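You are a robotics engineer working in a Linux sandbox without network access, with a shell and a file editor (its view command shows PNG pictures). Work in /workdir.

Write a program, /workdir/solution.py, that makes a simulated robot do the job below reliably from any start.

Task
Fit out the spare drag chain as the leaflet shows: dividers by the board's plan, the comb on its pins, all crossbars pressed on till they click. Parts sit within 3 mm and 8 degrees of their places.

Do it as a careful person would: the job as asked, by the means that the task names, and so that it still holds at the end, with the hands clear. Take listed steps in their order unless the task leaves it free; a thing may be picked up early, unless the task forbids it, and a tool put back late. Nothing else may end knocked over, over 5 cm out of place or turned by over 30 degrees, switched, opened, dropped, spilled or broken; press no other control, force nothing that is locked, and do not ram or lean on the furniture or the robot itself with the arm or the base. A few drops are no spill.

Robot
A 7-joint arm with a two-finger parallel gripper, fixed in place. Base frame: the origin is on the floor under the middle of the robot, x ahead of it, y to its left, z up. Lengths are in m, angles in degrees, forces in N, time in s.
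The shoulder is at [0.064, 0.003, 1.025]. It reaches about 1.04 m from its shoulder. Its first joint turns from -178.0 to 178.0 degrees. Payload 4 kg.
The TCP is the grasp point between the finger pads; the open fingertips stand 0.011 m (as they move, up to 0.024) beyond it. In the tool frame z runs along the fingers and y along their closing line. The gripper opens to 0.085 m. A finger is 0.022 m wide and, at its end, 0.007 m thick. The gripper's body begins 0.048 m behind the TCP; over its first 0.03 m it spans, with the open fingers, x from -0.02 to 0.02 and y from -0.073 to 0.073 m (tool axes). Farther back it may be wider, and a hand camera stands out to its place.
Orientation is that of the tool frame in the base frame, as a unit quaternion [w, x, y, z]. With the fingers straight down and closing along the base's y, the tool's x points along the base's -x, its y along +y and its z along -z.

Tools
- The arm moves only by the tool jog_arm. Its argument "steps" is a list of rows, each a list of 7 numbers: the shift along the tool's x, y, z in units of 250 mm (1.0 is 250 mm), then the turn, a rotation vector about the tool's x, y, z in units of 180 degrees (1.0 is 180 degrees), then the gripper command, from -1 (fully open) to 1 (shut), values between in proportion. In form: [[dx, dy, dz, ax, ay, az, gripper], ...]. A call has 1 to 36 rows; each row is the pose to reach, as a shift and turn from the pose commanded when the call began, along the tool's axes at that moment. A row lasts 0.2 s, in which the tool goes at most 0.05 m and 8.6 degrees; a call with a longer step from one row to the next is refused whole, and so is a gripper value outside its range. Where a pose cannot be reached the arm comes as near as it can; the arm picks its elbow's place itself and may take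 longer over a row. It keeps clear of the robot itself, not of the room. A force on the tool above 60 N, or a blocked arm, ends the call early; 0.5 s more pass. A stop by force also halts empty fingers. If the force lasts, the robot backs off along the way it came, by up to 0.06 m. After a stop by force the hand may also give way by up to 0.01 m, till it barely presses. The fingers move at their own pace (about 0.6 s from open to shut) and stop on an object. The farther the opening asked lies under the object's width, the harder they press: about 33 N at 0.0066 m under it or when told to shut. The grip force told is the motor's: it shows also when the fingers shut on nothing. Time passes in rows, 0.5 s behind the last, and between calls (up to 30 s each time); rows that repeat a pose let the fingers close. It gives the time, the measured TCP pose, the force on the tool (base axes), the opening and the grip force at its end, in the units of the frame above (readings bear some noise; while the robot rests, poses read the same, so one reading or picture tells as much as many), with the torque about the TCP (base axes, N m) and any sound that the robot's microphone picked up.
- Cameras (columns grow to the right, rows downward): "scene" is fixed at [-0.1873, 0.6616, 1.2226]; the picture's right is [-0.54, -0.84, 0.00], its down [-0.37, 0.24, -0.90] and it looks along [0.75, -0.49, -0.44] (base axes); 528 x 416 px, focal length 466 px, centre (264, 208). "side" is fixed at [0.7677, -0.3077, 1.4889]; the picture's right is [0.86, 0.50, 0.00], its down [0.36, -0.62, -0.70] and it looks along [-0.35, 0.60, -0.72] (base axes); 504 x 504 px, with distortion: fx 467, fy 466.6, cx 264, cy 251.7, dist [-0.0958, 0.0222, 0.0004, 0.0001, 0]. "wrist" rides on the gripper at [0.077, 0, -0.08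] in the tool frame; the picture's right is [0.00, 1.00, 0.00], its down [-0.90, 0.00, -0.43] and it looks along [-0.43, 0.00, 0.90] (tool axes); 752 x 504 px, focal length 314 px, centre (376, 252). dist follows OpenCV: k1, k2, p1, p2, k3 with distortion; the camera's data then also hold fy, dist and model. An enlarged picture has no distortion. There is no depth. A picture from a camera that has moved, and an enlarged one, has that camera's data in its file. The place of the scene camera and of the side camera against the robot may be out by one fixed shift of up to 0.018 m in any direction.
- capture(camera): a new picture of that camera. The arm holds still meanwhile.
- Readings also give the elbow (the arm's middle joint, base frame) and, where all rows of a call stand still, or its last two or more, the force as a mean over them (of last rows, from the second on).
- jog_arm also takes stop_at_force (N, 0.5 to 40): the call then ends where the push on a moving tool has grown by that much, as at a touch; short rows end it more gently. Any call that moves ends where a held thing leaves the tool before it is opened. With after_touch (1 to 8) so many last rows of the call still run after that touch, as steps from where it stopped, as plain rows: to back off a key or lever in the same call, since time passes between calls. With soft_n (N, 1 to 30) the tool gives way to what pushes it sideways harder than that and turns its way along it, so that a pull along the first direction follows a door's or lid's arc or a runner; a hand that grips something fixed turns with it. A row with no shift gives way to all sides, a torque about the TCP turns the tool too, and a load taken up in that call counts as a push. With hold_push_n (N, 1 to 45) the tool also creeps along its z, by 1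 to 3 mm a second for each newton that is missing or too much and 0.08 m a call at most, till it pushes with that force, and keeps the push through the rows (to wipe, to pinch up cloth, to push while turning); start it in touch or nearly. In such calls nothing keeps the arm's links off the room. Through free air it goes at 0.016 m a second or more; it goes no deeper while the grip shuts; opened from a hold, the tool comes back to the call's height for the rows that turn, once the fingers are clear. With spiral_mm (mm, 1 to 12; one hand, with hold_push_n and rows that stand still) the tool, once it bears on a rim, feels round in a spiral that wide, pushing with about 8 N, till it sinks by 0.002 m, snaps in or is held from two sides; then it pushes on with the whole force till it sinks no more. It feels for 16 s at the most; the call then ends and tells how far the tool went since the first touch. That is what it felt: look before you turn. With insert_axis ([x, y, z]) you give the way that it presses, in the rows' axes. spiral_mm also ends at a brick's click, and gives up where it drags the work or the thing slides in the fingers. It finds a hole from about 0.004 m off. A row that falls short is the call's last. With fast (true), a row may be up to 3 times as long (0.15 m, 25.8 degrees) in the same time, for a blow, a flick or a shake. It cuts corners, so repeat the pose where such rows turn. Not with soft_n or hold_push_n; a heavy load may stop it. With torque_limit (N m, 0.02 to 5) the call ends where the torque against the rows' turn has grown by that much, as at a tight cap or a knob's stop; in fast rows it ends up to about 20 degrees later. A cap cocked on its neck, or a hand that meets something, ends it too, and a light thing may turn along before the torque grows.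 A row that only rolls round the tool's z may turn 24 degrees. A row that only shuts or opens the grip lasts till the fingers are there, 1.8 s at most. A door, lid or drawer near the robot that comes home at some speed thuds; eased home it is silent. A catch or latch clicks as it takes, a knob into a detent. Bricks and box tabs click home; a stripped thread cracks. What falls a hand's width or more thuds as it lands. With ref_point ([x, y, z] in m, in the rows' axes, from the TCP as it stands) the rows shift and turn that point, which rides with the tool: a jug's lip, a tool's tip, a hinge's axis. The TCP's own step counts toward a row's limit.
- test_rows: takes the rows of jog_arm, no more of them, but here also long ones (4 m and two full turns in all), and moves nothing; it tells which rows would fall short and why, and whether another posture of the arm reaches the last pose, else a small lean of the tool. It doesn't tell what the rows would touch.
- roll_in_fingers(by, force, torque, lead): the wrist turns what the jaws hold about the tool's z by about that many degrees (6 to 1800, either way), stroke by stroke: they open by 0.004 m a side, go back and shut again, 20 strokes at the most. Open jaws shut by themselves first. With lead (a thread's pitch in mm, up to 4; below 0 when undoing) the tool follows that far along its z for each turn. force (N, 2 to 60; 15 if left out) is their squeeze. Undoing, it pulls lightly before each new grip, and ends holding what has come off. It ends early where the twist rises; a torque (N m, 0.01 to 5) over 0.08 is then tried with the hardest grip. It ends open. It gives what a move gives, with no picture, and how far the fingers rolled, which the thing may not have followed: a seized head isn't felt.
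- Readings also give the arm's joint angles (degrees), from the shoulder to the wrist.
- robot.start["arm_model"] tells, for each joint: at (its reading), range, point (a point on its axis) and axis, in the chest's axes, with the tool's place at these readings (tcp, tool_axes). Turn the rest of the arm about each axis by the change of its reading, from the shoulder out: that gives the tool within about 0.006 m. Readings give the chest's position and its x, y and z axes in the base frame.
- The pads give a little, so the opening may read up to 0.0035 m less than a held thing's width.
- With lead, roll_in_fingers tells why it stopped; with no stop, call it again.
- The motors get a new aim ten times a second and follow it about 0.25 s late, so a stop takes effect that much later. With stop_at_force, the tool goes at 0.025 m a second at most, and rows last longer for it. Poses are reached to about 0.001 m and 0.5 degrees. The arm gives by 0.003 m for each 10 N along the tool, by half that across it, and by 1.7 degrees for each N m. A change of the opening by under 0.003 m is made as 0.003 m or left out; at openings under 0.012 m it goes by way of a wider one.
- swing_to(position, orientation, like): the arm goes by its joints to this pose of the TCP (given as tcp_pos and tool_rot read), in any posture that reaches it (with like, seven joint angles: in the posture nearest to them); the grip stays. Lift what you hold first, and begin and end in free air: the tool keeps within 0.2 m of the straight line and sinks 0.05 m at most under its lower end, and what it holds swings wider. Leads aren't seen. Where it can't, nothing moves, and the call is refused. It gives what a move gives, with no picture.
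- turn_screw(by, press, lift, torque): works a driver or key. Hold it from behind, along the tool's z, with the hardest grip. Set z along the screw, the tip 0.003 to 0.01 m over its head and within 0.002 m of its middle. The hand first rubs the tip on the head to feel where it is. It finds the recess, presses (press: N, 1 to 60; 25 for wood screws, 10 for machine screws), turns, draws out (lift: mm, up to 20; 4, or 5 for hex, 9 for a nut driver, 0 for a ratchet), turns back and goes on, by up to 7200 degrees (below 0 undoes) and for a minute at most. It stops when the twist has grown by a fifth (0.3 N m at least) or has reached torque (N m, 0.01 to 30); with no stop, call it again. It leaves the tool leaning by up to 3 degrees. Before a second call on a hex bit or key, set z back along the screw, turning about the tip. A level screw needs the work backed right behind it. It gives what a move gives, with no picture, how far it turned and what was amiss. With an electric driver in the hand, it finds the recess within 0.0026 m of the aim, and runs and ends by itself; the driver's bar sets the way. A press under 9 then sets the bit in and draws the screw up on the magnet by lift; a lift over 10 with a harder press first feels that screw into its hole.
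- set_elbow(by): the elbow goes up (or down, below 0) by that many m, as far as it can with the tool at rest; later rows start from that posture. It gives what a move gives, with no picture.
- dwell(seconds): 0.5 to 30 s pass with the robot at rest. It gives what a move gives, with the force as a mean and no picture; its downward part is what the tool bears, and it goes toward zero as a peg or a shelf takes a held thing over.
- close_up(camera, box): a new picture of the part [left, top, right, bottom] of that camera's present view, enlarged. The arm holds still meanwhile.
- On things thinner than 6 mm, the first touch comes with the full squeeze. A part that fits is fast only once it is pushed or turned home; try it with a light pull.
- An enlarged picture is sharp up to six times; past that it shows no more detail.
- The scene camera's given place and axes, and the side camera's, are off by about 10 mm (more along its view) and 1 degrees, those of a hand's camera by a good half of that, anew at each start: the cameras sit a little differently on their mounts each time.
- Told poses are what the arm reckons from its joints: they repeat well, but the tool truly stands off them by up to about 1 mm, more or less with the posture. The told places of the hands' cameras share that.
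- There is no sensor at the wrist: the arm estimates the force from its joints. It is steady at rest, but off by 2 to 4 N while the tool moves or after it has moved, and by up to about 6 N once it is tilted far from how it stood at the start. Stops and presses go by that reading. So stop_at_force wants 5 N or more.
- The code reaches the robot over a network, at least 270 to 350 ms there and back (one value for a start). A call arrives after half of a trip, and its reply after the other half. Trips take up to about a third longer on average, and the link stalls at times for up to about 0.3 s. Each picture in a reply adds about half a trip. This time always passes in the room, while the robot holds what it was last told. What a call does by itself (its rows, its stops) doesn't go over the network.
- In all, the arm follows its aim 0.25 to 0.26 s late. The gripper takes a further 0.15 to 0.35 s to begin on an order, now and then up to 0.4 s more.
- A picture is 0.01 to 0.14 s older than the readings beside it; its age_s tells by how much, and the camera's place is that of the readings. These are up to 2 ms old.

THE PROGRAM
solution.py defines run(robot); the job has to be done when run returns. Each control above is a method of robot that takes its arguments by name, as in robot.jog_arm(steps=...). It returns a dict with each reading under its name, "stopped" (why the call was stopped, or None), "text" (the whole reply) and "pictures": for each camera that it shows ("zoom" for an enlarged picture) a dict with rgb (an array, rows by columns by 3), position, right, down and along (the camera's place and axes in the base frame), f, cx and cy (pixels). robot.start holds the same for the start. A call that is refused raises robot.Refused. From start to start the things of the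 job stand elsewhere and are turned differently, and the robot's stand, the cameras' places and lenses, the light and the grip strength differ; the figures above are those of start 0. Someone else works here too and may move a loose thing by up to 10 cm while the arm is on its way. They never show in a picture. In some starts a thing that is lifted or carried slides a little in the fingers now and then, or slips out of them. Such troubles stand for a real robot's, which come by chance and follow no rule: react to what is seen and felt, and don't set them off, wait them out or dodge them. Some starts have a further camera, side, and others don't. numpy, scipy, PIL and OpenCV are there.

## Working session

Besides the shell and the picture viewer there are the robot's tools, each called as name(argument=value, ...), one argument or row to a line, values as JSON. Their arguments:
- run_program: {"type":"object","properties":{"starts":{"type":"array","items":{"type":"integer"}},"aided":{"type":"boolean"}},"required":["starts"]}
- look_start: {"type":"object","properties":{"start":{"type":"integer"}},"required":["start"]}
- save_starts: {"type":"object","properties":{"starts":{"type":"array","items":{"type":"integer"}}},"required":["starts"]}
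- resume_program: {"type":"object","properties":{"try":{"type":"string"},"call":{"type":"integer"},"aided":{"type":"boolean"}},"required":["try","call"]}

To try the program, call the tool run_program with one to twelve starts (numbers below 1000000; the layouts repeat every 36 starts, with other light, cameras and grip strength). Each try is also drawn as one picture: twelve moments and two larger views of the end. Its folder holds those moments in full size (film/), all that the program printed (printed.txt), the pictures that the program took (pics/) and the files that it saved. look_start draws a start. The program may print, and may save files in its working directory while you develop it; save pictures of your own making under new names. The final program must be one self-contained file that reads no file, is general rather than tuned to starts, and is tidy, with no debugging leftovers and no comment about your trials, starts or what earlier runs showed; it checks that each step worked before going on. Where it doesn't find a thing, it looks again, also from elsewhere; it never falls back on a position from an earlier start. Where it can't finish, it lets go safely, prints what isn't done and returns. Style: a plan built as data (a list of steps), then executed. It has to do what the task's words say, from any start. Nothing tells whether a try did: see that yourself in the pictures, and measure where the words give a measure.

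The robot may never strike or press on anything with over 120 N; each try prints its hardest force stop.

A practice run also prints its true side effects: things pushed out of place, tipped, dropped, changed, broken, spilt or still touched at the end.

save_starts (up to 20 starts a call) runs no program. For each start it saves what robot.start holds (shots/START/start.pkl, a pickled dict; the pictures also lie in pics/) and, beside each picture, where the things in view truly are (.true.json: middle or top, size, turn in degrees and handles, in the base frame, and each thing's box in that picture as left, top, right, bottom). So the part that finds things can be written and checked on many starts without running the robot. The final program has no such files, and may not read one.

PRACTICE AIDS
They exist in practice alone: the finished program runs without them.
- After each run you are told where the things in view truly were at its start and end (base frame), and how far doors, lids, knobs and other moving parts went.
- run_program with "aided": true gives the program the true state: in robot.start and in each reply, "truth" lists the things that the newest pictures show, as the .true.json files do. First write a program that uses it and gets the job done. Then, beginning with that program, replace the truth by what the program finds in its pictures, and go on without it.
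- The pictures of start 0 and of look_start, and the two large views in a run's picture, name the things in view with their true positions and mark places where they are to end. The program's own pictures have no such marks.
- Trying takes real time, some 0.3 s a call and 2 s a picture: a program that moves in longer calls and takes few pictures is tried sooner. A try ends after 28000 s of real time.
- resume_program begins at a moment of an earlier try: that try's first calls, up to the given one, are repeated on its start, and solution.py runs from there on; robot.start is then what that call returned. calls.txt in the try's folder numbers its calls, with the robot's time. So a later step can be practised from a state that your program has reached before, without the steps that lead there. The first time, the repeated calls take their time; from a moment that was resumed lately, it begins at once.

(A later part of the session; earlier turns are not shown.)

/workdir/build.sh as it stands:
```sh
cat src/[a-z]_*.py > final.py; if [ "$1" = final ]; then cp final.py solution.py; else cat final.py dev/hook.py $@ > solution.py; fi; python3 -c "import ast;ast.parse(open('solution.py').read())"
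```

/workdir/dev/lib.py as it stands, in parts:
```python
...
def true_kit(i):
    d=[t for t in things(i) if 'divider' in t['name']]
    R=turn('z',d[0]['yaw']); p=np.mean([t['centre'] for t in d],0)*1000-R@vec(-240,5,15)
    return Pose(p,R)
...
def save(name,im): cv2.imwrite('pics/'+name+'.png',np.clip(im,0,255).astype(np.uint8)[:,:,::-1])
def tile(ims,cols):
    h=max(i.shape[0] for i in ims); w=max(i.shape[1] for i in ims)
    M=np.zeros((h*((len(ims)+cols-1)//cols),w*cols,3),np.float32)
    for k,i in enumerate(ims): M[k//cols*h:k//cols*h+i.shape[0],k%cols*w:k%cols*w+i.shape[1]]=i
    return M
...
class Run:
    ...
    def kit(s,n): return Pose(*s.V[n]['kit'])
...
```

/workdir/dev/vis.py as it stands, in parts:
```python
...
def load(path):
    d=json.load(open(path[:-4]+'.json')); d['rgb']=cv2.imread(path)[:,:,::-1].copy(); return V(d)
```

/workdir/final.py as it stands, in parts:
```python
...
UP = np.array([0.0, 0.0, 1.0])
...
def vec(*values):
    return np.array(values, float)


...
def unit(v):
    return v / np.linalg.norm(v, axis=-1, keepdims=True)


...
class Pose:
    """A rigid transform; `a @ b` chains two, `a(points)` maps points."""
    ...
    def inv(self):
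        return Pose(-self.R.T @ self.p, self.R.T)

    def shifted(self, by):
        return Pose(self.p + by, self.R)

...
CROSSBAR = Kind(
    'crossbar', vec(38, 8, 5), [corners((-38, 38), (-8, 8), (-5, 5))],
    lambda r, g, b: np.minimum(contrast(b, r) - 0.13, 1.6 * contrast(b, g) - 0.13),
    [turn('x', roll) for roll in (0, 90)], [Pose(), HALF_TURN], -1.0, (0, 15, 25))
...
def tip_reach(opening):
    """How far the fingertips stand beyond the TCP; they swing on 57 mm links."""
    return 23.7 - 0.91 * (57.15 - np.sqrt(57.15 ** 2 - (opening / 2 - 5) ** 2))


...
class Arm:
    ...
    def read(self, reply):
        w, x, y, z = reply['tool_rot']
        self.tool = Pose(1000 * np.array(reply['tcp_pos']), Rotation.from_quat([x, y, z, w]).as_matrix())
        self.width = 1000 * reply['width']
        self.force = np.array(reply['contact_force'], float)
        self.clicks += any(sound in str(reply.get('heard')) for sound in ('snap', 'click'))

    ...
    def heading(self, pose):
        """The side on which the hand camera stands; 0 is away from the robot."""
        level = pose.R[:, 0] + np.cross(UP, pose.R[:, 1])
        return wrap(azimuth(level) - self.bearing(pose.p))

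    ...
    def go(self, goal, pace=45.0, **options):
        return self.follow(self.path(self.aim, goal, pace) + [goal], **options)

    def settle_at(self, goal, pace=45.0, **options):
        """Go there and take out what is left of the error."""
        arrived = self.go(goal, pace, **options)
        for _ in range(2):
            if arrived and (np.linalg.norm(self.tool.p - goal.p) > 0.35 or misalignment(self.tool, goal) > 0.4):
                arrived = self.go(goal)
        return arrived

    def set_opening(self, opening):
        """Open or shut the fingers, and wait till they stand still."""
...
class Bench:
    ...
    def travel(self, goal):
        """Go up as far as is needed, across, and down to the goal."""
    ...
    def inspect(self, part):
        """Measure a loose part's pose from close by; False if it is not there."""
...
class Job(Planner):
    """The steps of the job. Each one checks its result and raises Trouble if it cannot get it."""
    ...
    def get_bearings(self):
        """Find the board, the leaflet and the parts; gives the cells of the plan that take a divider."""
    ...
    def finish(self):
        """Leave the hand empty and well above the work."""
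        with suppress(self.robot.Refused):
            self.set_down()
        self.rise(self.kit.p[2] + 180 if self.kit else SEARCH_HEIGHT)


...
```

```bash
cd /workdir && sed -n '/STEP fit divider \[-109.   29./,$p' runs/017_start9/log.txt | cut -c1-200 | (head -32; echo ...; ) ; grep -n "STEP fit comb" -A40 runs/017_start9/log.txt | cut -c1-200 | tail -32
```

```text
[21 61s] STEP fit divider [-109.   29.   30.]
[22 67s]   ! jog_arm None REACH None F [ 0.8 -0.6 -1.9] w 0.0851 J [ 67.  60. -23.   1.   2. 114.  -1.]
[26 81s] inspect True divider [-265.    89.9   15.6] yaw 0.1 pitch 0.0 roll 0.7 [0.95 0.95 0.24]  |true-est [-0.4 -1.5 -0.6] yaw 0 tilt 0
[26 81s]     grasp cost 0.5 w 4.0/20.0 pad 463 lean 5/5 head 56/66 strain 0.3/0.0 to [-109.1   29.    29.7] yaw -0.0 pitch 0.0 roll 0.0 cpu 0.1
[28 86s]     pick divider [-0.2  0.   0. ] [0.1 0.  0.1] merit 0.84  |true-est [-0.2 -1.5 -0.6] yaw 0 tilt 0
[35 98s]     picked w 3.9 J [ 70.  70. -29.  36.  25.  75.  49.]
[37 101s]     measure_hold divider [0.5 0.  0.3] [ 0.  0. -0.] merit 0.59  |true-est [-0.1  0.2 -0.5] yaw 0 tilt 1
[37 101s]     measure_hold divider [0.5 0.1 0.3] [ 0.4 -0.5 -0.4] merit 0.65  |true-est [-0.1  0.2 -0.4] yaw 0 tilt 1
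[41 108s]     push: over aim [-0.4 -0.3  3.7] F [-0.3 -1.1  4.4]
[48 119s]     is_seen_in divider [-0.4 -0.1  0.5] [-0.7  0.3 -0.2] merit 0.93  |true-est [-0.2  0.2 -1.2] yaw 0 tilt 0
[48 119s] STEP fit divider [-109.   51.   30.]
[52 126s] inspect True divider [-215.1  -79.8   15.6] yaw -0.0 pitch 0.3 roll 1.5 [0.93 0.93 0.24]  |true-est [-0.  -0.7 -0.6] yaw 0 tilt 0
[52 126s]     grasp cost 0.9 w 4.0/20.0 pad 110 lean 1/0 head 50/66 strain 0.0/0.0 to [-109.1   51.    29.7] yaw -0.0 pitch 0.0 roll 0.0 cpu 0.3
[54 130s]     pick divider [-0.2 -0.1 -0. ] [-0.1 -0.   0.3] merit 0.90  |true-est [ 0.1 -0.6 -0.6] yaw 0 tilt 0
[61 142s]     picked w 3.9 J [ 69.  48. -29.  84.  28.  54.  29.]
[63 145s]     measure_hold divider [ 0.4 -0.2  0.2] [ 0.  -0.2  0. ] merit 0.63  |true-est [-0.1 -0.4 -0.3] yaw 0 tilt 2
[63 145s]     measure_hold divider [ 0.5 -0.3  0.4] [-0.1 -2.5  0.1] merit 0.64  |true-est [-0.2 -0.3 -0.5] yaw 0 tilt 2
[67 152s]     push: over aim [-0.4 -0.3  3.6] F [-0.2  0.9  5.5]
[74 163s]     is_seen_in divider [ 0.  -0.4  0.4] [-0.5  0.3  0.1] merit 0.94  |true-est [ 0.  -1.  -1.1] yaw 0 tilt 0
[74 163s] STEP fit divider [-22.  51.  30.]
[78 169s] inspect True divider [-215.2   89.8   15.4] yaw -0.1 pitch -0.7 roll -0.3 [0.96 0.96 0.24]  |true-est [ 0.1 -0.6 -0.4] yaw 0 tilt 0
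[78 169s]     grasp cost 0.2 w 4.0/20.0 pad 462 lean 1/0 head 59/74 strain 0.1/0.0 to [-21.8  51.   29.7] yaw -0.0 pitch 0.0 roll 0.0 cpu 0.2
[80 174s]     pick divider [-0.2  0.1  0. ] [ 0.1  0.  -0.2] merit 0.81  |true-est [ 0.2 -0.7 -0.4] yaw 0 tilt 0
[86 185s]     picked w 3.9 J [ 67.  68. -31.  40.  29.  76.  48.]
[88 188s]     measure_hold divider [0.5 0.3 0.4] [-0.  -0.1 -0.1] merit 0.55  |true-est [-0.9 -0.   0.5] yaw 0 tilt 0
[88 188s]     measure_hold divider [0.7 0.7 0.3] [-0.2 -2.  -0. ] merit 0.63  |true-est [-1.1 -0.4  0.6] yaw 0 tilt 0
[92 194s]     push: over aim [ 0.1 -0.1  3.3] F [ 0.3 -1.1  4.3]
[99 205s]     is_seen_in divider [-0.5 -0.1  0.7] [-0.8  0.2 -0.6] merit 0.96  |true-est [ 0.2 -0.6 -1.4] yaw 0 tilt 0
[99 205s] STEP fit divider [22. 29. 30.]
[103 212s] inspect True divider [-265.2    4.7   15.9] yaw 0.3 pitch -0.3 roll 0.1 [0.94 0.94 0.24]  |true-est [-0.2 -1.1 -0.9] yaw 0 tilt 0
[103 212s]     grasp cost 0.2 w 4.0/20.0 pad 462 lean 0/0 head 52/78 strain 0.0/0.0 to [21.8 29.  29.7] yaw -0.0 pitch 0.0 roll 0.0 cpu 0.1
[105 217s]     pick divider [-0.4 -0.  -0. ] [ 0.1 -0.  -0.2] merit 0.87  |true-est [ 0.2 -1.  -0.9] yaw 0 tilt 0
...
76-[201 390s] STEP fit divider [-109.   29.   30.]
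77-[205 396s]     is_seen_in divider [-0.3 -2.2  0.7] [10.5  0.2 -0. ] merit 0.96  |true-est [-0.4 -0.5 -1.4] yaw 0 tilt 11
78-[213 410s] inspect True divider [-109.4   26.7   29.9] yaw -0.2 pitch -0.7 roll 10.5 [0.94 0.94 0.   0.98 0.98 0.35]  |true-est [-0.3 -0.4 -0.9] yaw 0 tilt 11
79-[213 410s]     grasp cost 3.1 w 4.0/9.0 pad 110 lean 11/0 head 65/65 strain 0.0/0.0 to [-109.1   29.    29.7] yaw -0.0 pitch 0.0 roll 0.0 cpu 0.5
80-[215 418s]     pick divider [-0.1  0.3 -0. ] [ 0.1 -0.   0.4] merit 0.93  |true-est [-0.2 -0.7 -1. ] yaw 0 tilt 11
81-[221 428s] TROUBLE the fingers did not get hold of the divider
82-[223 431s] labels [318.8 445.9 749.2] -45.01 [-0.8  3.8 -1.6] [-0.39 -0.55  0.64] [0.95]
83-[231 445s] inspect True divider [-109.4   26.7   30.6] yaw -0.2 pitch 0.1 roll 10.9 [0.95 0.95 0.   0.95 0.95 0.37]  |true-est [-0.4 -0.4 -1.6] yaw 0 tilt 11
84-[231 445s]     grasp cost 3.1 w 4.0/9.0 pad 110 lean 11/0 head 65/65 strain 0.0/0.0 to [-109.1   29.    29.7] yaw -0.0 pitch 0.0 roll 0.0 cpu 0.5
85-[233 449s]     pick divider [-0.4  0.4 -0. ] [ 0.  -0.   0.4] merit 0.96  |true-est [-0.  -0.8 -1.7] yaw 0 tilt 11
86-[239 459s] TROUBLE the fingers did not get hold of the divider
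87-[241 462s] labels [318.7 446.1 749.2] -45.03 [-0.8  3.8 -1.6] [-0.38 -0.55  0.64] [0.96]
88-[249 476s] inspect True divider [-109.3   27.1   31. ] yaw -0.2 pitch 0.2 roll 10.9 [0.94 0.94 0.17 0.95 0.95 0.  ]  |true-est [-0.5 -0.8 -2. ] yaw 0 tilt 11
89-[249 476s]     grasp cost 3.1 w 4.0/9.0 pad 110 lean 11/0 head 65/65 strain 0.0/0.0 to [-109.1   29.    29.7] yaw -0.0 pitch 0.0 roll 0.0 cpu 0.6
90-[251 480s]     pick divider [-0.9 -0.1 -0. ] [ 0.  -0.   0.4] merit 0.96  |true-est [ 0.4 -0.7 -1.9] yaw 0 tilt 11
91-[257 490s] TROUBLE the fingers did not get hold of the divider
92-[259 493s] labels [319.  446.  749.2] -45.02 [-0.8  3.8 -1.6] [-0.37 -0.53  0.64] [0.96]
93-[267 507s] inspect True divider [-109.5   26.8   30.3] yaw -0.2 pitch 0.1 roll 10.8 [0.95 0.95 0.35 0.96 0.97 0.37]  |true-est [-0.3 -0.6 -1.3] yaw 0 tilt 11
94-[267 507s]     grasp cost 3.1 w 4.0/9.0 pad 110 lean 11/0 head 65/65 strain 0.0/0.0 to [-109.1   29.    29.7] yaw -0.0 pitch 0.0 roll 0.0 cpu 0.5
95-[269 511s]     pick divider [-0.1  0.1  0. ] [ 0.  -0.   0.4] merit 0.95  |true-est [-0.2 -0.7 -1.3] yaw 0 tilt 11
96-[275 521s] TROUBLE the fingers did not get hold of the divider
97-[277 524s] labels [318.9 445.9 749.3] -45.04 [-0.8  3.8 -1.6] [-0.37 -0.55  0.64] [0.96]
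98-[285 538s] inspect True divider [-109.8   26.6   29.8] yaw -0.2 pitch -0.3 roll 9.9 [0.94 0.94 0.43 0.96 0.96 0.38]  |true-est [-0.  -0.4 -0.8] yaw 0 tilt 11
99-[285 538s]     grasp cost 3.1 w 4.0/9.0 pad 110 lean 10/0 head 65/65 strain 0.0/0.0 to [-109.1   29.    29.7] yaw -0.0 pitch 0.0 roll 0.0 cpu 0.5
100-[287 542s]     pick divider [0.3 0.2 0. ] [ 0.2 -0.1  0.4] merit 0.90  |true-est [-0.4 -0.6 -0.8] yaw 0 tilt 11
101-[293 552s] TROUBLE the fingers did not get hold of the divider
102-[295 555s] labels [318.8 446.  749. ] -45.02 [-0.8  3.8 -1.6] [-0.37 -0.53  0.64] [0.96]
103-[303 569s] inspect True divider [-109.2   27.    30.3] yaw -0.2 pitch 0.2 roll 11.1 [0.95 0.95 0.   0.96 0.95 0.35]  |true-est [-0.6 -0.7 -1.3] yaw 0 tilt 11
104-[303 569s]     grasp cost 3.1 w 4.0/9.0 pad 110 lean 11/0 head 65/65 strain 0.0/0.0 to [-109.1   29.    29.7] yaw -0.0 pitch 0.0 roll 0.0 cpu 0.5
105-[305 573s]     pick divider [-0.6 -0.1 -0. ] [-0.  -0.   0.4] merit 0.97  |true-est [ 0.1 -0.7 -1.3] yaw 0 tilt 11
106-[311 583s] TROUBLE the fingers did not get hold of the divider
107-[313 586s] labels [318.8 445.8 749.2] -45.01 [-0.8  3.8 -1.6] [-0.38 -0.54  0.64] [0.96]
```

```bash
cd /workdir && cat > dev/t13.py <<'EOF'
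exec(open('dev/lib.py').read())
R=Run(sys.argv[1]); i=int(sys.argv[1].split('start')[1]); kit=true_kit(i); at=vec(*map(float,sys.argv[2:5])); last=None
for n,v in R.V.items():
    for t in v['truth']:
        q=kit.inv()(1000*np.array(t['centre']))
        if np.linalg.norm(q-at)<8 and 'chain' not in t['name']:
            s=f"{t['name']} {q.round(0)} tilt {t['tilt']}"
            if s!=last: print(n,s); last=s
EOF
python3 dev/t13.py 017_start9 -109 29 29; sed -n '/STEP fit comb/,/STEP fit divider/p' runs/017_start9/log.txt | cut -c1-200; head -12 runs/017_start7/calls.txt | cut -c1-200; head -8 runs/017_start7/log.txt | cut -c1-200; python3 -c "
import pickle;s=pickle.load(open('shots/7/start.pkl','rb'));print(s['joint angles'],s['tcp_pos'],s['tool_rot'],s['arm_model']['range'])"
```

```text
46 yellow divider [-110.   30.   29.] tilt 0
72 yellow divider [-110.   27.   29.] tilt 8
88 yellow divider [-110.   27.   29.] tilt 9
123 yellow divider [-110.   27.   29.] tilt 10
164 yellow divider [-110.   27.   29.] tilt 11
[175 340s] STEP fit comb [-149.   40.   29.]
[179 348s] inspect True comb [ -33.8 -168.2    9.5] yaw 143.2 pitch 8.4 roll -10.6 [0.92 0.92 0.24 0.3  0.5 ]  |true-est [-1.  -0.6 -0.5] yaw -128 tilt 14
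[179 348s]     grasp cost 0.9 w 16.0/32.0 pad 397 lean 12/15 head 24/-27 strain 0.0/0.1 to [-149.   40.   29.] yaw 90.0 pitch 0.0 roll 0.0 cpu 0.1
[181 354s]     pick comb [-0.1  0.1 -0.1] [ 0.  -0.1 -0.1] merit 0.93  |true-est [-0.9 -0.5 -0.4] yaw -128 tilt 14
[188 366s]     picked w 16.299999999999997 J [ 75.  34.  -9. 117.  29.  37. -11.]
[190 370s]     measure_hold comb [ 0.8 -0.5 -0.5] [-0.   0.5 -0.3] merit 0.86  |true-est [-0.3 -0.2  0.5] yaw 179 tilt 1
[190 370s]     measure_hold comb [ 0.8 -0.5 -0.5] [-0.3  0.6 -0.7] merit 0.89  |true-est [-0.2 -0.3  0.5] yaw 179 tilt 1
[194 377s]     push: over aim [ 0.  -0.1  3.4] F [ 2.3 -2.1  4.5]
[201 390s]     is_seen_in comb [ 0.5 -0.  -0.2] [ 1.1 -0.6 -0.4] merit 0.79  |true-est [-0.4 -1.6  0.2] yaw -180 tilt 0
[201 390s] STEP fit divider [-109.   29.   30.]
1 5.1 s jog_arm
2 13.8 s swing_to
3 14.1 s close_up
4 20.3 s jog_arm
5 20.6 s close_up
6 23.1 s jog_arm
7 23.4 s close_up
8 28.1 s jog_arm
9 28.4 s close_up
10 33.9 s jog_arm
11 34.2 s close_up
12 41.1 s jog_arm
[11 34s] labels [424.3 268.4 747. ] -45.37 [ 6.7 -3.6 -0.9] [-0.41 -0.22  0.36] [0.94 0.99 0.99 1.  ]
[19 51s] labels [423.6 268.6 748.7] -44.98 [ 6.3 -2.9 -2.2] [-0.35 -0.11 -0.01] [0.94 0.99 0.99 1.   0.99 0.98 0.78 0.94]
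[19 51s]   survey comb [-149.6 -101.2   14.4] yaw 82.3 pitch 0.5 roll 2.3  |true-est [ 0.4  0.6 -1.1] yaw 173 tilt 0
[19 51s]   survey crossbar [340.3  20.8  -2.8] yaw 93.4 pitch 0.1 roll 1.5  |true-est [-0.2  0.1 -0.9] yaw 3 tilt 0
[19 51s]   survey crossbar [205.  -60.1   6.4] yaw 90.0 pitch 0.1 roll -1.1  |true-est [ 0.7  0.4 -1.1] yaw -0 tilt 0
[19 51s]   survey crossbar [204.9  70.    6.6] yaw 89.9 pitch -0.1 roll -3.0  |true-est [ 0.9  0.5 -1.3] yaw -0 tilt 0
[19 51s]   survey crossbar [240.5 152.1   4.8] yaw 31.3 pitch -11.0 roll -15.7  |true-est [0.6 0.4 0.6] yaw -56 tilt 19
[19 51s]   survey crossbar [245.1 -60.1   6.4] yaw 90.0 pitch 0.2 roll -3.7  |true-est [ 0.3  0.4 -1.1] yaw -0 tilt 0
[13.9, 29.0, 41.7, 81.5, -19.4, 76.8, -151.4] [0.5346, -0.0973, 1.0068] [0.0, 0.0, 1.0, 0.0] [[-175.0, 175.0], [-126.0, 126.0], [-175.0, 175.0], [2.0, 145.0], [-175.0, 175.0], [-117.0, 117.0], [-175.0, 175.0]]
```

```bash
cd /workdir && tail -30 runs/015_start3/solution.py | cut -c1-220; cat runs/015_start3/printed.txt | cut -c1-250; sed -n 60,74p runs/017_start9/calls.txt
```

```text
import numpy as np
def run(robot):
    def t(tag,o=None):
        c=robot.capture(camera='wrist')
        print(tag,o and (o['width'],o['tcp_pos'],o['contact_force']),[(t['centre'],t['tilt']) for t in c['truth'] if 'divider' in t['name'] and t['centre'][2]>0.772])
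    def g(w): return 1-2*w/85
    t('start')
    for w in (7.6,11.0,14.5):
        o=robot.jog_arm(steps=[[0,0,0,0,0,0,g(w)]]*5); t(f'open {w}',o)
    o=robot.jog_arm(steps=[[0,0,-0.03*k,0,0,0,g(14.5)] for k in range(1,5)]); t('up',o)
start None [([0.454, 0.524, 0.778], 0), ([0.439, 0.508, 0.778], 0)]
open 7.6 (0.0082, [0.457, 0.5205, 0.8029], [-0.4, -0.1, 0.7]) [([0.454, 0.524, 0.778], 0), ([0.437, 0.506, 0.778], 11)]
open 11.0 (0.0109, [0.457, 0.5205, 0.803], [-0.4, -0.1, 0.9]) [([0.454, 0.524, 0.778], 0), ([0.437, 0.506, 0.778], 11)]
open 14.5 (0.015, [0.4567, 0.5203, 0.8028], [-0.9, -1.0, 0.6]) [([0.454, 0.524, 0.778], 0), ([0.437, 0.506, 0.778], 11)]
up (0.015, [0.4624, 0.5146, 0.829], [0.2, 0.5, -0.6]) [([0.454, 0.524, 0.778], 0), ([0.437, 0.506, 0.778], 11)]
60 140.5 s jog_arm
61 142.1 s jog_arm
62 145.2 s jog_arm
63 145.5 s close_up
64 147.0 s jog_arm
65 148.2 s jog_arm
66 149.4 s jog_arm
67 152.0 s jog_arm
68 153.1 s jog_arm
69 154.7 s jog_arm
70 156.5 s jog_arm
71 159.0 s jog_arm
72 159.3 s close_up
73 162.6 s jog_arm
74 162.9 s close_up
```

```bash
cd /workdir && cat > solution.py <<'EOF'
import numpy as np
def run(robot):
    def t(tag,o=None):
        c=robot.capture(camera='wrist')
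        print(tag,o and (o['time_s'],o['width'],o['tcp_pos'],o['contact_force']),[(t['centre'],t['tilt']) for t in c['truth'] if 'divider' in t['name'] and t['centre'][2]>0.772])
    def g(w): return 1-2*w/85
    t('start',robot.start)
    o=robot.jog_arm(steps=[[0,0,0,0,0,0,g(12.4)]]); t(f'open',o)
    o=robot.jog_arm(steps=[[0,0,-0.04*k,0,0,0,g(12.4)] for k in range(1,7)]); t('up',o)
    for w in (0,4,8,12.4,20,12.4,0,12.4,0,16,0):
        t0=o['time_s']; o=robot.jog_arm(steps=[[0,0,0,0,0,0,g(w)]]); print(w,round(o['time_s']-t0,2),o['width'])
    for w in (12.4,0,7.6,0,20,0):
        t0=o['time_s']; o=robot.jog_arm(steps=[[0,0,-0.002,0,0,0,g(w)]]); print('moving',w,round(o['time_s']-t0,2),o['width'])
        o=robot.dwell(seconds=1.5)
EOF
```

```text
(no output)
```

resume_program(
  try="017_start9",
  call=68,
  aided=true,
)

```text
start 9: the program ran to its end; ended at 197 s after 28 calls; force stops 0; side effects: none; picture: runs/018_start9/film.png
truly, at the start (base frame, m): yellow divider middle [0.23, 0.661, 0.764], turned -45.0 degrees; yellow divider middle [0.194, 0.696, 0.764], turned -45.0 degrees; yellow divider middle [0.17, 0.601, 0.764], turned -45.0 degrees; yellow divider middle [0.134, 0.636, 0.764], turned -45.0 degrees; yellow divider middle [0.11, 0.541, 0.764], turned -45.0 degrees; yellow divider middle [0.074, 0.576, 0.764], turned -45.0 degrees; strain relief comb middle [0.175, 0.351, 0.758], turned -173.0 degrees; blue crossbar middle [0.513, 0.35, 0.754], turned -45.0 degrees; blue crossbar middle [0.615, 0.403, 0.745], turned -134.0 degrees; blue crossbar middle [0.598, 0.283, 0.754], turned -171.0 degrees; blue crossbar middle [0.389, 0.277, 0.754], turned 59.0 degrees; blue crossbar middle [0.449, 0.23, 0.754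], turned -45.0 degrees; blue crossbar middle [0.496, 0.216, 0.754], turned -45.0 degrees; spare drag chain middle [0.346, 0.474, 0.775], turned -45.0 degrees; chain kit board middle [0.318, 0.445, 0.748], turned -45.0 degrees; green hose plug middle [0.68, 0.248, 0.747], turned -45.0 degrees
truly, at the end (base frame, m): yellow divider middle [0.23, 0.661, 0.764], turned -45.0 degrees; yellow divider middle [0.26, 0.542, 0.778], turned -45.0 degrees; yellow divider middle [0.17, 0.601, 0.764], turned -45.0 degrees; yellow divider middle [0.134, 0.636, 0.764], turned -45.0 degrees; yellow divider middle [0.277, 0.558, 0.778], turned -45.0 degrees; yellow divider middle [0.074, 0.576, 0.764], turned -45.0 degrees; strain relief comb middle [0.175, 0.351, 0.758], turned -173.0 degrees; blue crossbar middle [0.513, 0.35, 0.754], turned -45.0 degrees; blue crossbar middle [0.615, 0.403, 0.745], turned -134.0 degrees; blue crossbar middle [0.598, 0.283, 0.754], turned -171.0 degrees; blue crossbar middle [0.389, 0.277, 0.754], turned 59.0 degrees; blue crossbar middle [0.449, 0.23, 0.754], turned -45.0 degrees; blue crossbar middle [0.496, 0.216, 0.754], turned -45.0 degrees; spare drag chain middle [0.347, 0.474, 0.775], turned -45.0 degrees; chain kit board middle [0.318, 0.445, 0.748], turned -45.0 degrees; chain leaflet middle [0.457, 0.756, 0.873], turned -50.0 degrees
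start (153.1, 0.0039, [0.2776, 0.5594, 0.8133], [1.1, 0.9, 2.1]) [([0.262, 0.544, 0.778], 0), ([0.277, 0.559, 0.779], 2)]
open (155.3, 0.012, [0.2774, 0.5591, 0.8124], [0.6, 1.1, -0.4]) [([0.26, 0.542, 0.778], 11), ([0.277, 0.558, 0.778], 0)]
up (157.8, 0.012, [0.2772, 0.5586, 0.873], [-0.4, 0.5, -1.7]) [([0.26, 0.542, 0.778], 11), ([0.277, 0.558, 0.778], 0)]
0 2.0 0.0
4 1.4 0.0039
8 1.2 0.008
12.4 1.4 0.012
20 1.4 0.02
12.4 1.4 0.012
0 1.5 0.0
12.4 1.4 0.012
0 1.8 0.0
16 1.4 0.0161
0 1.4 0.0
moving 12.4 1.5 0.012
moving 0 1.5 0.0
moving 7.6 1.4 0.008
moving 0 1.5 0.0
moving 20 1.4 0.02
moving 0 1.5 0.0
```

```bash
cd /workdir && cat > dev/e8.py <<'EOF'

def _run(robot):
    j = Job(robot); arm = j.arm
    j.locate_leaflet = lambda: None
    j.get_bearings()
    bar = min((p for p in j.loose if p.kind is CROSSBAR), key=lambda p: np.linalg.norm(p.pose.p - j.kit((205, 70, 5))))
    def g(w): return 1 - 2 * w / 85
    j.inspect(bar)
    for name, w0, ws, dz in (('0-8', 0, [8] * 3, 0), ('0-12.4', 0, [12.4] * 3, 0), ('0-20', 0, [20] * 3, 0), ('4-12.4', 4, [12.4] * 3, 0), ('ramp', 0, [3.1, 6.2, 9.3, 12.4, 12.4], 0), ('0-8 moving', 0, [8] * 5, 0.3), ('0-12.4 moving', 0, [12.4] * 5, 0.3), ('13-17', 13, [17] * 3, 0)):
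        y = bar.pose.R[:, 1] * np.sign(bar.pose.R[:, 1] @ j.kit.R[:, 0]); y = unit(y * (1, 1, 0))
        tools = [Pose((*(bar.pose.p - (16 + w0 / 2) * y)[:2], j.kit.p[2] + 5 + tip_reach(0)), np.column_stack([np.cross(s * y, -UP), s * y, -UP])) for s in (1, -1)]
        tool = min(tools, key=lambda t: abs(arm.heading(t)))
        arm.opening = w0; j.travel(tool.shifted(20 * UP)); arm.set_opening(w0); arm.settle_at(tool, 5.0)
        before = bar.pose.p
        o = robot.jog_arm(steps=[[0, 0, -dz * (k + 1) / 250, 0, 0, 0, g(w)] for k, w in enumerate(ws)]); arm.read(o); arm.aim = arm.tool; arm.opening = ws[-1]
        arm.go(tool.shifted(30 * UP), 10.0)
        j.inspect(bar)
        print(name, 'width', o['width'], 'widest', round(w0 + 2 * (1 + (bar.pose.p - before) @ y), 1))
    j.finish()
EOF
sh build.sh dev/e8.py
```

```text
(no output)
```

run_program(
  starts=[9],
  aided=true,
)

```text
start 9: the program ran to its end; ended at 237 s after 115 calls; force stops 0; side effects: none; picture: runs/019_start9/film.png
truly, at the start (base frame, m): yellow divider middle [0.23, 0.661, 0.764], turned -45.0 degrees; yellow divider middle [0.194, 0.696, 0.764], turned -45.0 degrees; yellow divider middle [0.17, 0.601, 0.764], turned -45.0 degrees; yellow divider middle [0.134, 0.636, 0.764], turned -45.0 degrees; yellow divider middle [0.11, 0.541, 0.764], turned -45.0 degrees; yellow divider middle [0.074, 0.576, 0.764], turned -45.0 degrees; strain relief comb middle [0.175, 0.351, 0.758], turned -173.0 degrees; blue crossbar middle [0.513, 0.35, 0.754], turned -45.0 degrees; blue crossbar middle [0.615, 0.403, 0.745], turned -134.0 degrees; blue crossbar middle [0.598, 0.283, 0.754], turned -171.0 degrees; blue crossbar middle [0.389, 0.277, 0.754], turned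 59.0 degrees; blue crossbar middle [0.449, 0.23, 0.754], turned -45.0 degrees; blue crossbar middle [0.496, 0.216, 0.754], turned -45.0 degrees; spare drag chain middle [0.346, 0.474, 0.775], turned -45.0 degrees; chain kit board middle [0.318, 0.445, 0.748], turned -45.0 degrees; green hose plug middle [0.68, 0.248, 0.747], turned -45.0 degrees
truly, at the end (base frame, m): yellow divider middle [0.23, 0.661, 0.764], turned -45.0 degrees; yellow divider middle [0.195, 0.696, 0.764], turned -45.0 degrees; yellow divider middle [0.17, 0.601, 0.764], turned -45.0 degrees; yellow divider middle [0.134, 0.636, 0.764], turned -45.0 degrees; yellow divider middle [0.11, 0.541, 0.764], turned -45.0 degrees; yellow divider middle [0.074, 0.576, 0.764], turned -45.0 degrees; strain relief comb middle [0.175, 0.351, 0.758], turned -173.0 degrees; blue crossbar middle [0.568, 0.27, 0.754], turned -35.0 degrees; blue crossbar middle [0.615, 0.403, 0.745], turned -134.0 degrees; blue crossbar middle [0.604, 0.281, 0.753], turned 176.0 degrees; blue crossbar middle [0.389, 0.277, 0.754], turned 59.0 degrees; blue crossbar middle [0.449, 0.23, 0.754], turned -45.0 degrees; blue crossbar middle [0.496, 0.216, 0.754], turned -45.0 degrees; green hose plug middle [0.68, 0.248, 0.747], turned -45.0 degrees; green hose plug middle [0.712, 0.216, 0.747], turned -45.0 degrees; red hose plug middle [0.743, 0.185, 0.747], turned -45.0 degrees
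0-8 width 0.008 widest 123.8
0-12.4 width 0.012 widest 13.4
0-20 width 0.02 widest 20.7
4-12.4 width 0.012 widest 14.0
ramp width 0.012 widest 15.0
0-8 moving width 0.008 widest 8.4
0-12.4 moving width 0.012 widest 11.3
13-17 width 0.0168 widest 17.9
```

```bash
cd /workdir && sed -n 12,22p runs/019_start9/log.txt | cut -c1-200; cat > solution.py <<'EOF'
import numpy as np
def run(robot):
    def t(tag,o=None):
        c=robot.close_up(camera='wrist',box=[286,290,466,410])
        print(tag,o and (o['width'],o['tcp_pos'],o['contact_force']),[(t['centre'],t['tilt']) for t in c['truth'] if 'divider' in t['name'] and t['centre'][2]>0.772])
    def g(w): return 1-2*w/85
    t('start',robot.start)
    o=robot.jog_arm(steps=[[0,0,-3/250,0,0,0,1]]*2); t('raised',o)
    o=robot.jog_arm(steps=[[0,0,0,0,0,0,g(12.4)]]); t('open',o)
    for k in range(6):
        o=robot.jog_arm(steps=[[0,0,1/250,0,0,0,g(12.4)]]*2); t('down',o)
EOF
```

```text
[23 66s] inspect True crossbar [205.3  69.9   6. ] yaw 90.1 pitch -0.1 roll 0.2 [0.95 0.95 0.59]  |true-est [-0.4 -0.5 -1. ] yaw 0 tilt 0
[38 94s]     ribs 10.7
[38 94s] inspect True crossbar [266.2  46.    5.8] yaw 100.1 pitch 0.0 roll 0.3 [0.   0.91 0.9  0.96 0.96 0.69]  |true-est [-0.5 -0.6 -0.8] yaw 10 tilt 0
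[49 114s]     ribs 11.3
[49 114s] inspect True crossbar [271.9  46.4   5.7] yaw 100.1 pitch -0.0 roll 1.0 [0.94 0.94 0.66]  |true-est [-0.6 -1.  -0.7] yaw 10 tilt 0
[60 135s]     ribs 13.7
[60 135s] inspect True crossbar [281.2  47.5   6.3] yaw 99.9 pitch -0.1 roll 0.9 [0.95 0.95 0.64]  |true-est [ 0.  -0.7 -1.3] yaw 10 tilt 0
[71 155s]     ribs 13.4
[71 155s] inspect True crossbar [285.2  48.2   5.9] yaw 98.6 pitch 0.0 roll 0.9 [0.94 0.94 0.65]  |true-est [-0.3 -0.7 -1. ] yaw 9 tilt 0
[81 174s]     ribs 11.2
[81 174s] inspect True crossbar [291.6  49.2   6.4] yaw 99.1 pitch 0.0 roll 0.6 [0.95 0.95 0.61]  |true-est [-0.4 -0.9 -1.4] yaw 9 tilt 0
```

resume_program(
  try="017_start9",
  call=68,
  aided=true,
)

```text
start 9: the program ran to its end; ended at 168 s after 17 calls; force stops 0; side effects: none; picture: runs/020_start9/film.png
truly, at the start (base frame, m): yellow divider middle [0.23, 0.661, 0.764], turned -45.0 degrees; yellow divider middle [0.194, 0.696, 0.764], turned -45.0 degrees; yellow divider middle [0.17, 0.601, 0.764], turned -45.0 degrees; yellow divider middle [0.134, 0.636, 0.764], turned -45.0 degrees; yellow divider middle [0.11, 0.541, 0.764], turned -45.0 degrees; yellow divider middle [0.074, 0.576, 0.764], turned -45.0 degrees; strain relief comb middle [0.175, 0.351, 0.758], turned -173.0 degrees; blue crossbar middle [0.513, 0.35, 0.754], turned -45.0 degrees; blue crossbar middle [0.615, 0.403, 0.745], turned -134.0 degrees; blue crossbar middle [0.598, 0.283, 0.754], turned -171.0 degrees; blue crossbar middle [0.389, 0.277, 0.754], turned 59.0 degrees; blue crossbar middle [0.449, 0.23, 0.754], turned -45.0 degrees; blue crossbar middle [0.496, 0.216, 0.754], turned -45.0 degrees; spare drag chain middle [0.346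, 0.474, 0.775], turned -45.0 degrees; chain kit board middle [0.318, 0.445, 0.748], turned -45.0 degrees; green hose plug middle [0.68, 0.248, 0.747], turned -45.0 degrees
truly, at the end (base frame, m): yellow divider middle [0.23, 0.661, 0.764], turned -45.0 degrees; yellow divider middle [0.262, 0.544, 0.778], turned -45.0 degrees; yellow divider middle [0.17, 0.601, 0.764], turned -45.0 degrees; yellow divider middle [0.134, 0.636, 0.764], turned -45.0 degrees; yellow divider middle [0.277, 0.559, 0.778], turned -45.0 degrees; yellow divider middle [0.074, 0.576, 0.764], turned -45.0 degrees; strain relief comb middle [0.175, 0.351, 0.758], turned -173.0 degrees; blue crossbar middle [0.513, 0.35, 0.754], turned -45.0 degrees; blue crossbar middle [0.615, 0.403, 0.745], turned -134.0 degrees; blue crossbar middle [0.598, 0.283, 0.754], turned -171.0 degrees; blue crossbar middle [0.389, 0.277, 0.754], turned 59.0 degrees; blue crossbar middle [0.449, 0.23, 0.754], turned -45.0 degrees; blue crossbar middle [0.496, 0.216, 0.754], turned -45.0 degrees; spare drag chain middle [0.347, 0.474, 0.775], turned -45.0 degrees; chain kit board middle [0.318, 0.445, 0.748], turned -45.0 degrees; chain leaflet middle [0.457, 0.756, 0.873], turned -50.0 degrees
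start (0.0039, [0.2776, 0.5594, 0.8133], [1.1, 0.9, 2.1]) [([0.262, 0.544, 0.778], 0), ([0.277, 0.559, 0.779], 2)]
raised (0.0039, [0.2778, 0.5586, 0.8152], [1.9, 2.0, -0.8]) [([0.262, 0.544, 0.778], 0), ([0.278, 0.558, 0.78], 1)]
open (0.012, [0.2777, 0.5586, 0.8152], [1.4, 0.8, -0.2]) [([0.262, 0.544, 0.778], 0), ([0.277, 0.559, 0.778], 0)]
down (0.012, [0.2775, 0.5583, 0.8141], [1.5, 0.7, -0.5]) [([0.262, 0.544, 0.778], 0), ([0.277, 0.559, 0.778], 0)]
down (0.012, [0.2775, 0.5585, 0.8133], [1.0, 0.5, -1.0]) [([0.262, 0.544, 0.778], 0), ([0.277, 0.559, 0.778], 0)]
down (0.012, [0.2775, 0.5585, 0.8124], [1.7, 0.5, -1.3]) [([0.262, 0.544, 0.778], 0), ([0.277, 0.559, 0.778], 0)]
down (0.012, [0.2776, 0.5585, 0.8112], [1.8, 0.5, -0.8]) [([0.262, 0.544, 0.778], 0), ([0.277, 0.559, 0.778], 0)]
down (0.012, [0.2776, 0.5586, 0.8102], [1.4, 0.8, -0.6]) [([0.262, 0.544, 0.778], 0), ([0.277, 0.559, 0.778], 0)]
down (0.012, [0.2778, 0.5585, 0.8094], [1.1, 0.6, -1.5]) [([0.262, 0.544, 0.778], 0), ([0.277, 0.559, 0.778], 0)]
```

```bash
cd /workdir && ls runs/020_start9/pics | head -20; python3 - <<'EOF'
exec(open('dev/lib.py').read())
fs=sorted(glob.glob('runs/020_start9/pics/*zoom.png'))
save('m',tile([cv2.imread(f)[:,:,::-1] for f in (fs[0],fs[2],fs[5],fs[8])],2))
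EOF
```

```text
091_zoom.json
091_zoom.png
093_zoom.json
093_zoom.png
095_zoom.json
095_zoom.png
097_zoom.json
097_zoom.png
100_zoom.json
100_zoom.png
102_zoom.json
102_zoom.png
104_zoom.json
104_zoom.png
106_zoom.json
106_zoom.png
108_zoom.json
108_zoom.png
```

View /workdir/pics/m.png

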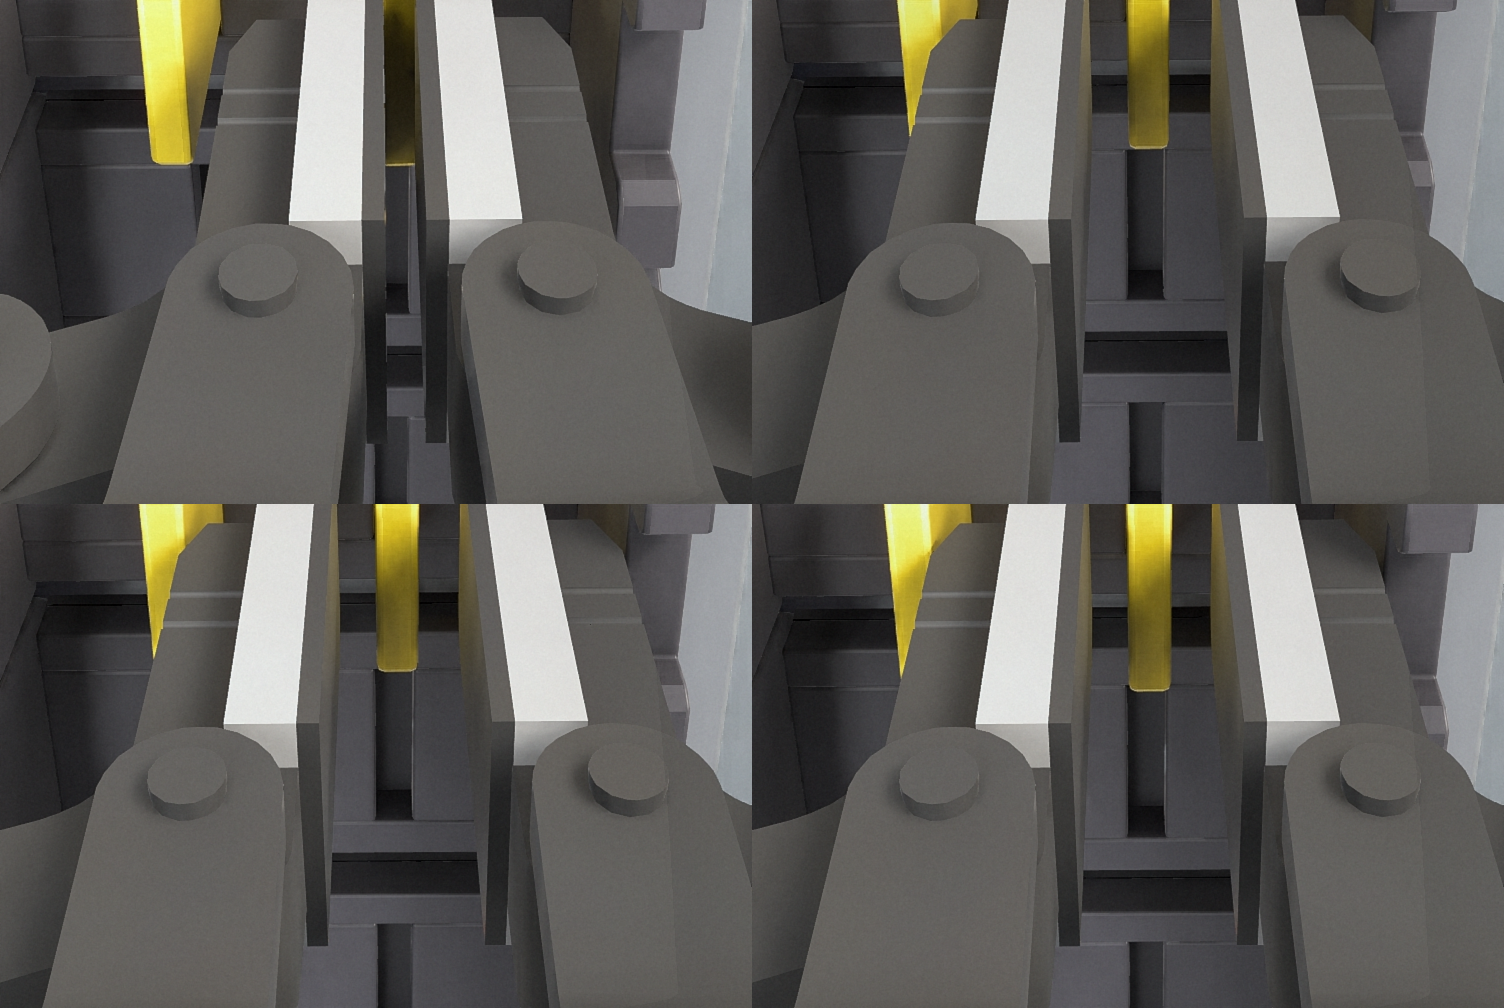

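```bash
cd /workdir && for s in 2 13 35; do echo == $s; grep -B6 -A7 "slipped" runs/017_start$s/log.txt | grep -v "ribs\|labels" | cut -c1-185; done
```

```text
== 2
[402 757s] inspect True crossbar [321.1  75.8   4.5] yaw 47.6 pitch -8.4 roll 14.6 [0.89 0.89 0.23]  |true-est [-0.5  0.7 -1.2] yaw 136 tilt 12
[402 757s]     grasp cost 0.9 w 16.0/32.0 pad 199 lean 15/5 head -23/3 strain 0.0/0.0 to [109.1  40.   52.6] yaw 90.0 pitch 0.0 roll 0.0 cpu 0.2
[404 763s]     pick crossbar [-0.9  0.  -0.1] [ 0.  -0.2  0. ] merit 0.88  |true-est [ 0.2  1.4 -1.2] yaw 136 tilt 12
[411 775s]     picked w 16.299999999999997 J [ 21.  63.  12.  51. -28.  70.  -4.]
[412 776s]   ! jog_arm stopped in row 4: the held thing left the tool; the commanded pose is now the measured one  None F [-0.1 -0.2 -0.7] w 0.0 J [ 25.  57.  12.  55. -24.  70.  -2.]
[412 776s] TROUBLE a crossbar slipped out of the fingers
[422 796s] inspect True crossbar [344.1  33.   -1.5] yaw 48.0 pitch -0.3 roll 0.6 [0.   0.87 0.68 0.62 0.62 0.51]  |true-est [-0.8  1.1 -2.2] yaw 138 tilt 0
[422 796s]     grasp cost 0.5 w 16.0/32.0 pad 220 lean 1/0 head -18/3 strain 0.0/0.0 to [109.1  40.   52.6] yaw 90.0 pitch 0.0 roll 0.0 cpu 0.2
[424 801s]     pick crossbar [-0.1  0.1 -0.2] [-0.  -0.5 -0.3] merit 0.87  |true-est [-0.7  1.1 -2.1] yaw 138 tilt 0
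[429 810s]     picked w 16.1 J [ 30.  60.  24.  60. -24.  65.  -4.]
[431 813s]     measure_hold crossbar [ 1.6 -0.3 -1.1] [ 0.   0.1 -0.1] merit 0.54  |true-est [-0.8 -1.  -5.1] yaw -180 tilt 0
== 13
[251 483s] inspect True crossbar [ 223.1 -164.4    5. ] yaw 94.1 pitch 10.1 roll -0.6 [0.85 0.85 0.23]  |true-est [ 1.   1.4 -1.8] yaw 4 tilt 10
[251 483s]     grasp cost 0.6 w 16.0/32.0 pad 223 lean 1/10 head 40/-5 strain 0.1/0.0 to [-65.5  40.   52.6] yaw 90.0 pitch 0.0 roll 0.0 cpu 0.1
[253 488s]     pick crossbar [ 0.4 -0.2 -0.1] [ 0.  -0.4 -0.1] merit 0.98  |true-est [ 0.8  1.  -1.8] yaw 4 tilt 10
[260 500s]     picked w 16.0 J [  2.  36. -11. 113.  13.  32.  27.]
[261 502s]   ! jog_arm stopped in row 9: the held thing left the tool; the commanded pose is now the measured one  None F [ 1.5 -0.4 -0.5] w 0.0 J [ 32.  40. -12.  90.  10.  58.  -1.]
[261 502s] TROUBLE a crossbar slipped out of the fingers
[271 519s] inspect True crossbar [104.2 -79.5   7.3] yaw 92.9 pitch 0.2 roll 1.6 [0.   0.88 0.84 0.75 0.75 0.11]  |true-est [ 1.   1.2 -2.2] yaw 3 tilt 0
[271 519s]     grasp cost 0.5 w 16.0/32.0 pad 220 lean 2/0 head 19/-5 strain 0.0/0.0 to [-65.5  40.   52.6] yaw 90.0 pitch 0.0 roll 0.0 cpu 0.1
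[273 524s]     pick crossbar [ 0.4 -0.4 -0.2] [-0.  -0.5 -0.2] merit 0.94  |true-est [ 0.6  0.8 -2. ] yaw 3 tilt 0
[280 534s]     picked w 16.0 J [ 24.  37.  -5. 107.   3.  37.  18.]
[282 537s]     measure_hold crossbar [-0.   0.3 -0.1] [-0.  -0.9 -0.1] merit 0.80  |true-est [-0.3 -0.2 -1.2] yaw 0 tilt 1
== 35
[103 214s] STEP fit divider [22. 29. 30.]
[107 222s] inspect True divider [-264.8    4.6   15. ] yaw -0.3 pitch -0.8 roll -1.0 [0.97 0.97 0.24]  |true-est [-0.8 -0.3 -0.5] yaw -0 tilt 0
[107 222s]     grasp cost 0.2 w 4.0/20.0 pad 462 lean 1/0 head 72/98 strain 0.0/0.0 to [21.8 29.  29.7] yaw -0.0 pitch 0.0 roll 0.0 cpu 0.2
[109 228s]     pick divider [-0.1  0.1  0. ] [-0.  -0.  -0.4] merit 0.76  |true-est [-0.6 -0.4 -0.5] yaw -0 tilt 0
[116 240s]     picked w 4.0 J [ 47.  64. -40.  58.  37.  70.  52.]
[117 243s]   ! jog_arm stopped in row 11: the held thing left the tool; the commanded pose is now the measured one  None F [-0.7  0.6  0.7] w 0.0 J [ 21.  61. -44.  55.  38.  76.  79.]
[117 243s] TROUBLE a divider slipped out of the fingers
[127 262s] inspect True divider [-40.3  25.1  35.7] yaw -179.6 pitch 0.1 roll -0.4 [0.   0.86 0.22 0.92 0.92 0.  ]  |true-est [ 0.3 -0.4 -1.2] yaw 1 tilt 0
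[127 262s]     grasp cost 1.9 w 4.0/13.0 pad 88 lean 0/0 head -87/98 strain 0.0/0.0 to [21.8 29.  29.7] yaw -0.0 pitch 0.0 roll 0.0 cpu 0.3
[129 270s]     pick divider [-0.1 -0.3 -0. ] [ 0.  -0.   0.1] merit 0.92  |true-est [ 0.3 -0.7 -1.2] yaw 1 tilt 0
[136 282s]     picked w 3.6 J [ 42.  53.  -1.  61.   1.  66. -88.]
[138 288s]     measure_hold divider [-0.4  0.1 -0.5] [ 0. -0. -0.] merit 0.35  |true-est [-0.1 -0.2 -0.9] yaw 180 tilt 1
[138 288s]     measure_hold divider [-0.3  0.9 -0.9] [-0.2 -2.2  0.2] merit 0.86  |true-est [-0.2 -1.  -0.4] yaw 180 tilt 1
--
[200 403s] STEP fit comb [-149.   40.   29.]
[204 411s] inspect True comb [ -61.  -120.2   12.9] yaw -1.6 pitch -0.1 roll 0.3 [0.88 0.88 0.37 0.37 0.53]  |true-est [-0.3 -0.7 -0.4] yaw -91 tilt 0
[204 411s]     grasp cost 0.2 w 16.0/32.0 pad 440 lean 0/0 head 89/-7 strain 0.0/0.0 to [-149.   40.   29.] yaw -90.0 pitch 0.0 roll 0.0 cpu 0.1
[206 416s]     pick comb [ 0.5  0.2 -0.1] [-0. -0.  0.] merit 0.94  |true-est [-0.8 -0.9 -0.4] yaw -91 tilt 0
[213 427s]     picked w 16.0 J [ 13.  53. -53.  98.  51.  56.  48.]
[214 430s]   ! jog_arm stopped in row 11: the held thing left the tool; the commanded pose is now the measured one  None F [1.1 0.3 0.1] w 0.0 J [ 32.  56. -40.  68.  34.  69.  -1.]
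[214 430s] TROUBLE a comb slipped out of the fingers
[224 447s] inspect True comb [-109.2  -31.1   20.9] yaw 134.5 pitch 13.7 roll -13.0 [0.33 0.87 0.29 0.32 0.69 0.87 0.87 0.28 0.36 0.4 ]  |true-est [-0.2 -0.7 -1.4] yaw -139 tilt 19
[224 447s]     grasp cost 0.9 w 16.0/32.0 pad 419 lean 15/5 head 38/-7 strain 0.3/0.0 to [-149.   40.   29.] yaw 90.0 pitch 0.0 roll 0.0 cpu 0.2
[226 452s]     pick comb [-0.2  0.  -0.1] [-0.1 -0.1 -0. ] merit 0.93  |true-est [-0.3 -0.6 -1.3] yaw -139 tilt 19
[233 464s]     picked w 16.0 J [ 32.  46. -32.  97.  50.  37.  -5.]
[235 468s]     measure_hold comb [-1.   0.4 -0. ] [-0.  -0.3  0.1] merit 0.76  |true-est [-0.4 -0.7 -1.2] yaw 180 tilt 0
[235 468s]     measure_hold comb [-1.7  0.4 -0.9] [-0.2  0.1  0.1] merit 0.80  |true-est [-0.3  0.1 -0.4] yaw 180 tilt 0
```

```bash
cd /workdir && grep -B4 -A1 "TROUBLE" runs/017_start28/log.txt | grep -v "ribs\|labels" | cut -c1-205; grep -c "REACH" runs/017*/log.txt; grep -h "REACH" runs/017_start{2,13,28,35}/log.txt | cut -c1-150
```

```text
[330 594s] inspect True crossbar [285.2 -60.    6.4] yaw 90.0 pitch -0.1 roll 0.7 [0.98 0.98 0.68]  |true-est [ 0.6  0.2 -1.3] yaw -0 tilt 0
[330 594s]     grasp cost 0.5 w 16.0/32.0 pad 220 lean 1/0 head 23/-10 strain 0.0/0.0 to [-21.8  40.   52.6] yaw 90.0 pitch 0.0 roll 0.0 cpu 0.2
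[332 600s]     pick crossbar [0. 0. 0.] [0. 0. 0.] merit 0.00  |true-est [ 7.  75.9 -1.3] yaw 1 tilt 0
[332 600s] TROUBLE the crossbar is no longer where it was
--
[483 878s] inspect True crossbar [294.3 149.6   7.2] yaw 166.9 pitch 0.2 roll 2.4 [0.84 0.84 0.61]  |true-est [ 1.5 -0.1 -2.1] yaw -103 tilt 0
[483 878s]     grasp cost 5.0 w 76.0/85.0 pad 31 lean 8/10 head 4/-88 strain 0.1/0.0 to [109.1  40.   52.6] yaw 90.0 pitch 0.0 roll 0.0 cpu 0.3
[485 884s]     pick crossbar [ 0.3 -0.3 -0.2] [-0.1 -0.1 -0. ] merit 0.90  |true-est [ 1.7 -0.5 -1.8] yaw -103 tilt 0
[492 896s] TROUBLE the fingers did not get hold of the crossbar
[510 928s] inspect True crossbar [324.3 159.1  -1.6] yaw 165.5 pitch 0.4 roll 1.0 [0.   0.81 0.64 0.6  0.6  0.43 0.6  0.6  0.36 0.63 0.63 0.46]  |true-est [ 1.1  0.3 -2.3] yaw -105 tilt 0
[510 928s]     grasp cost 5.5 w 76.0/85.0 pad 31 lean 9/10 head 4/-88 strain 0.4/0.0 to [109.1  40.   52.6] yaw 90.0 pitch 0.0 roll 0.0 cpu 0.3
[512 932s]     pick crossbar [ 0.  -0.6 -0.3] [-0.  -0.1 -0.1] merit 0.75  |true-est [ 1.  -0.3 -2.1] yaw -105 tilt 0
[519 945s] TROUBLE the fingers did not get hold of the crossbar
runs/017_start13/log.txt:0
runs/017_start2/log.txt:1
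runs/017_start28/log.txt:1
runs/017_start35/log.txt:0
runs/017_start7/log.txt:2
runs/017_start9/log.txt:1
[22 68s]   ! jog_arm None REACH None F [-0.6  0.2 -1.4] w 0.0851 J [ 61.  60. -12.   1.  -6. 112.  -0.]
[22 66s]   ! jog_arm None REACH None F [ 0.2 -1.9  0.7] w 0.0853 J [ 61.  59. -17.   2.  -1. 111.  -0.]
```

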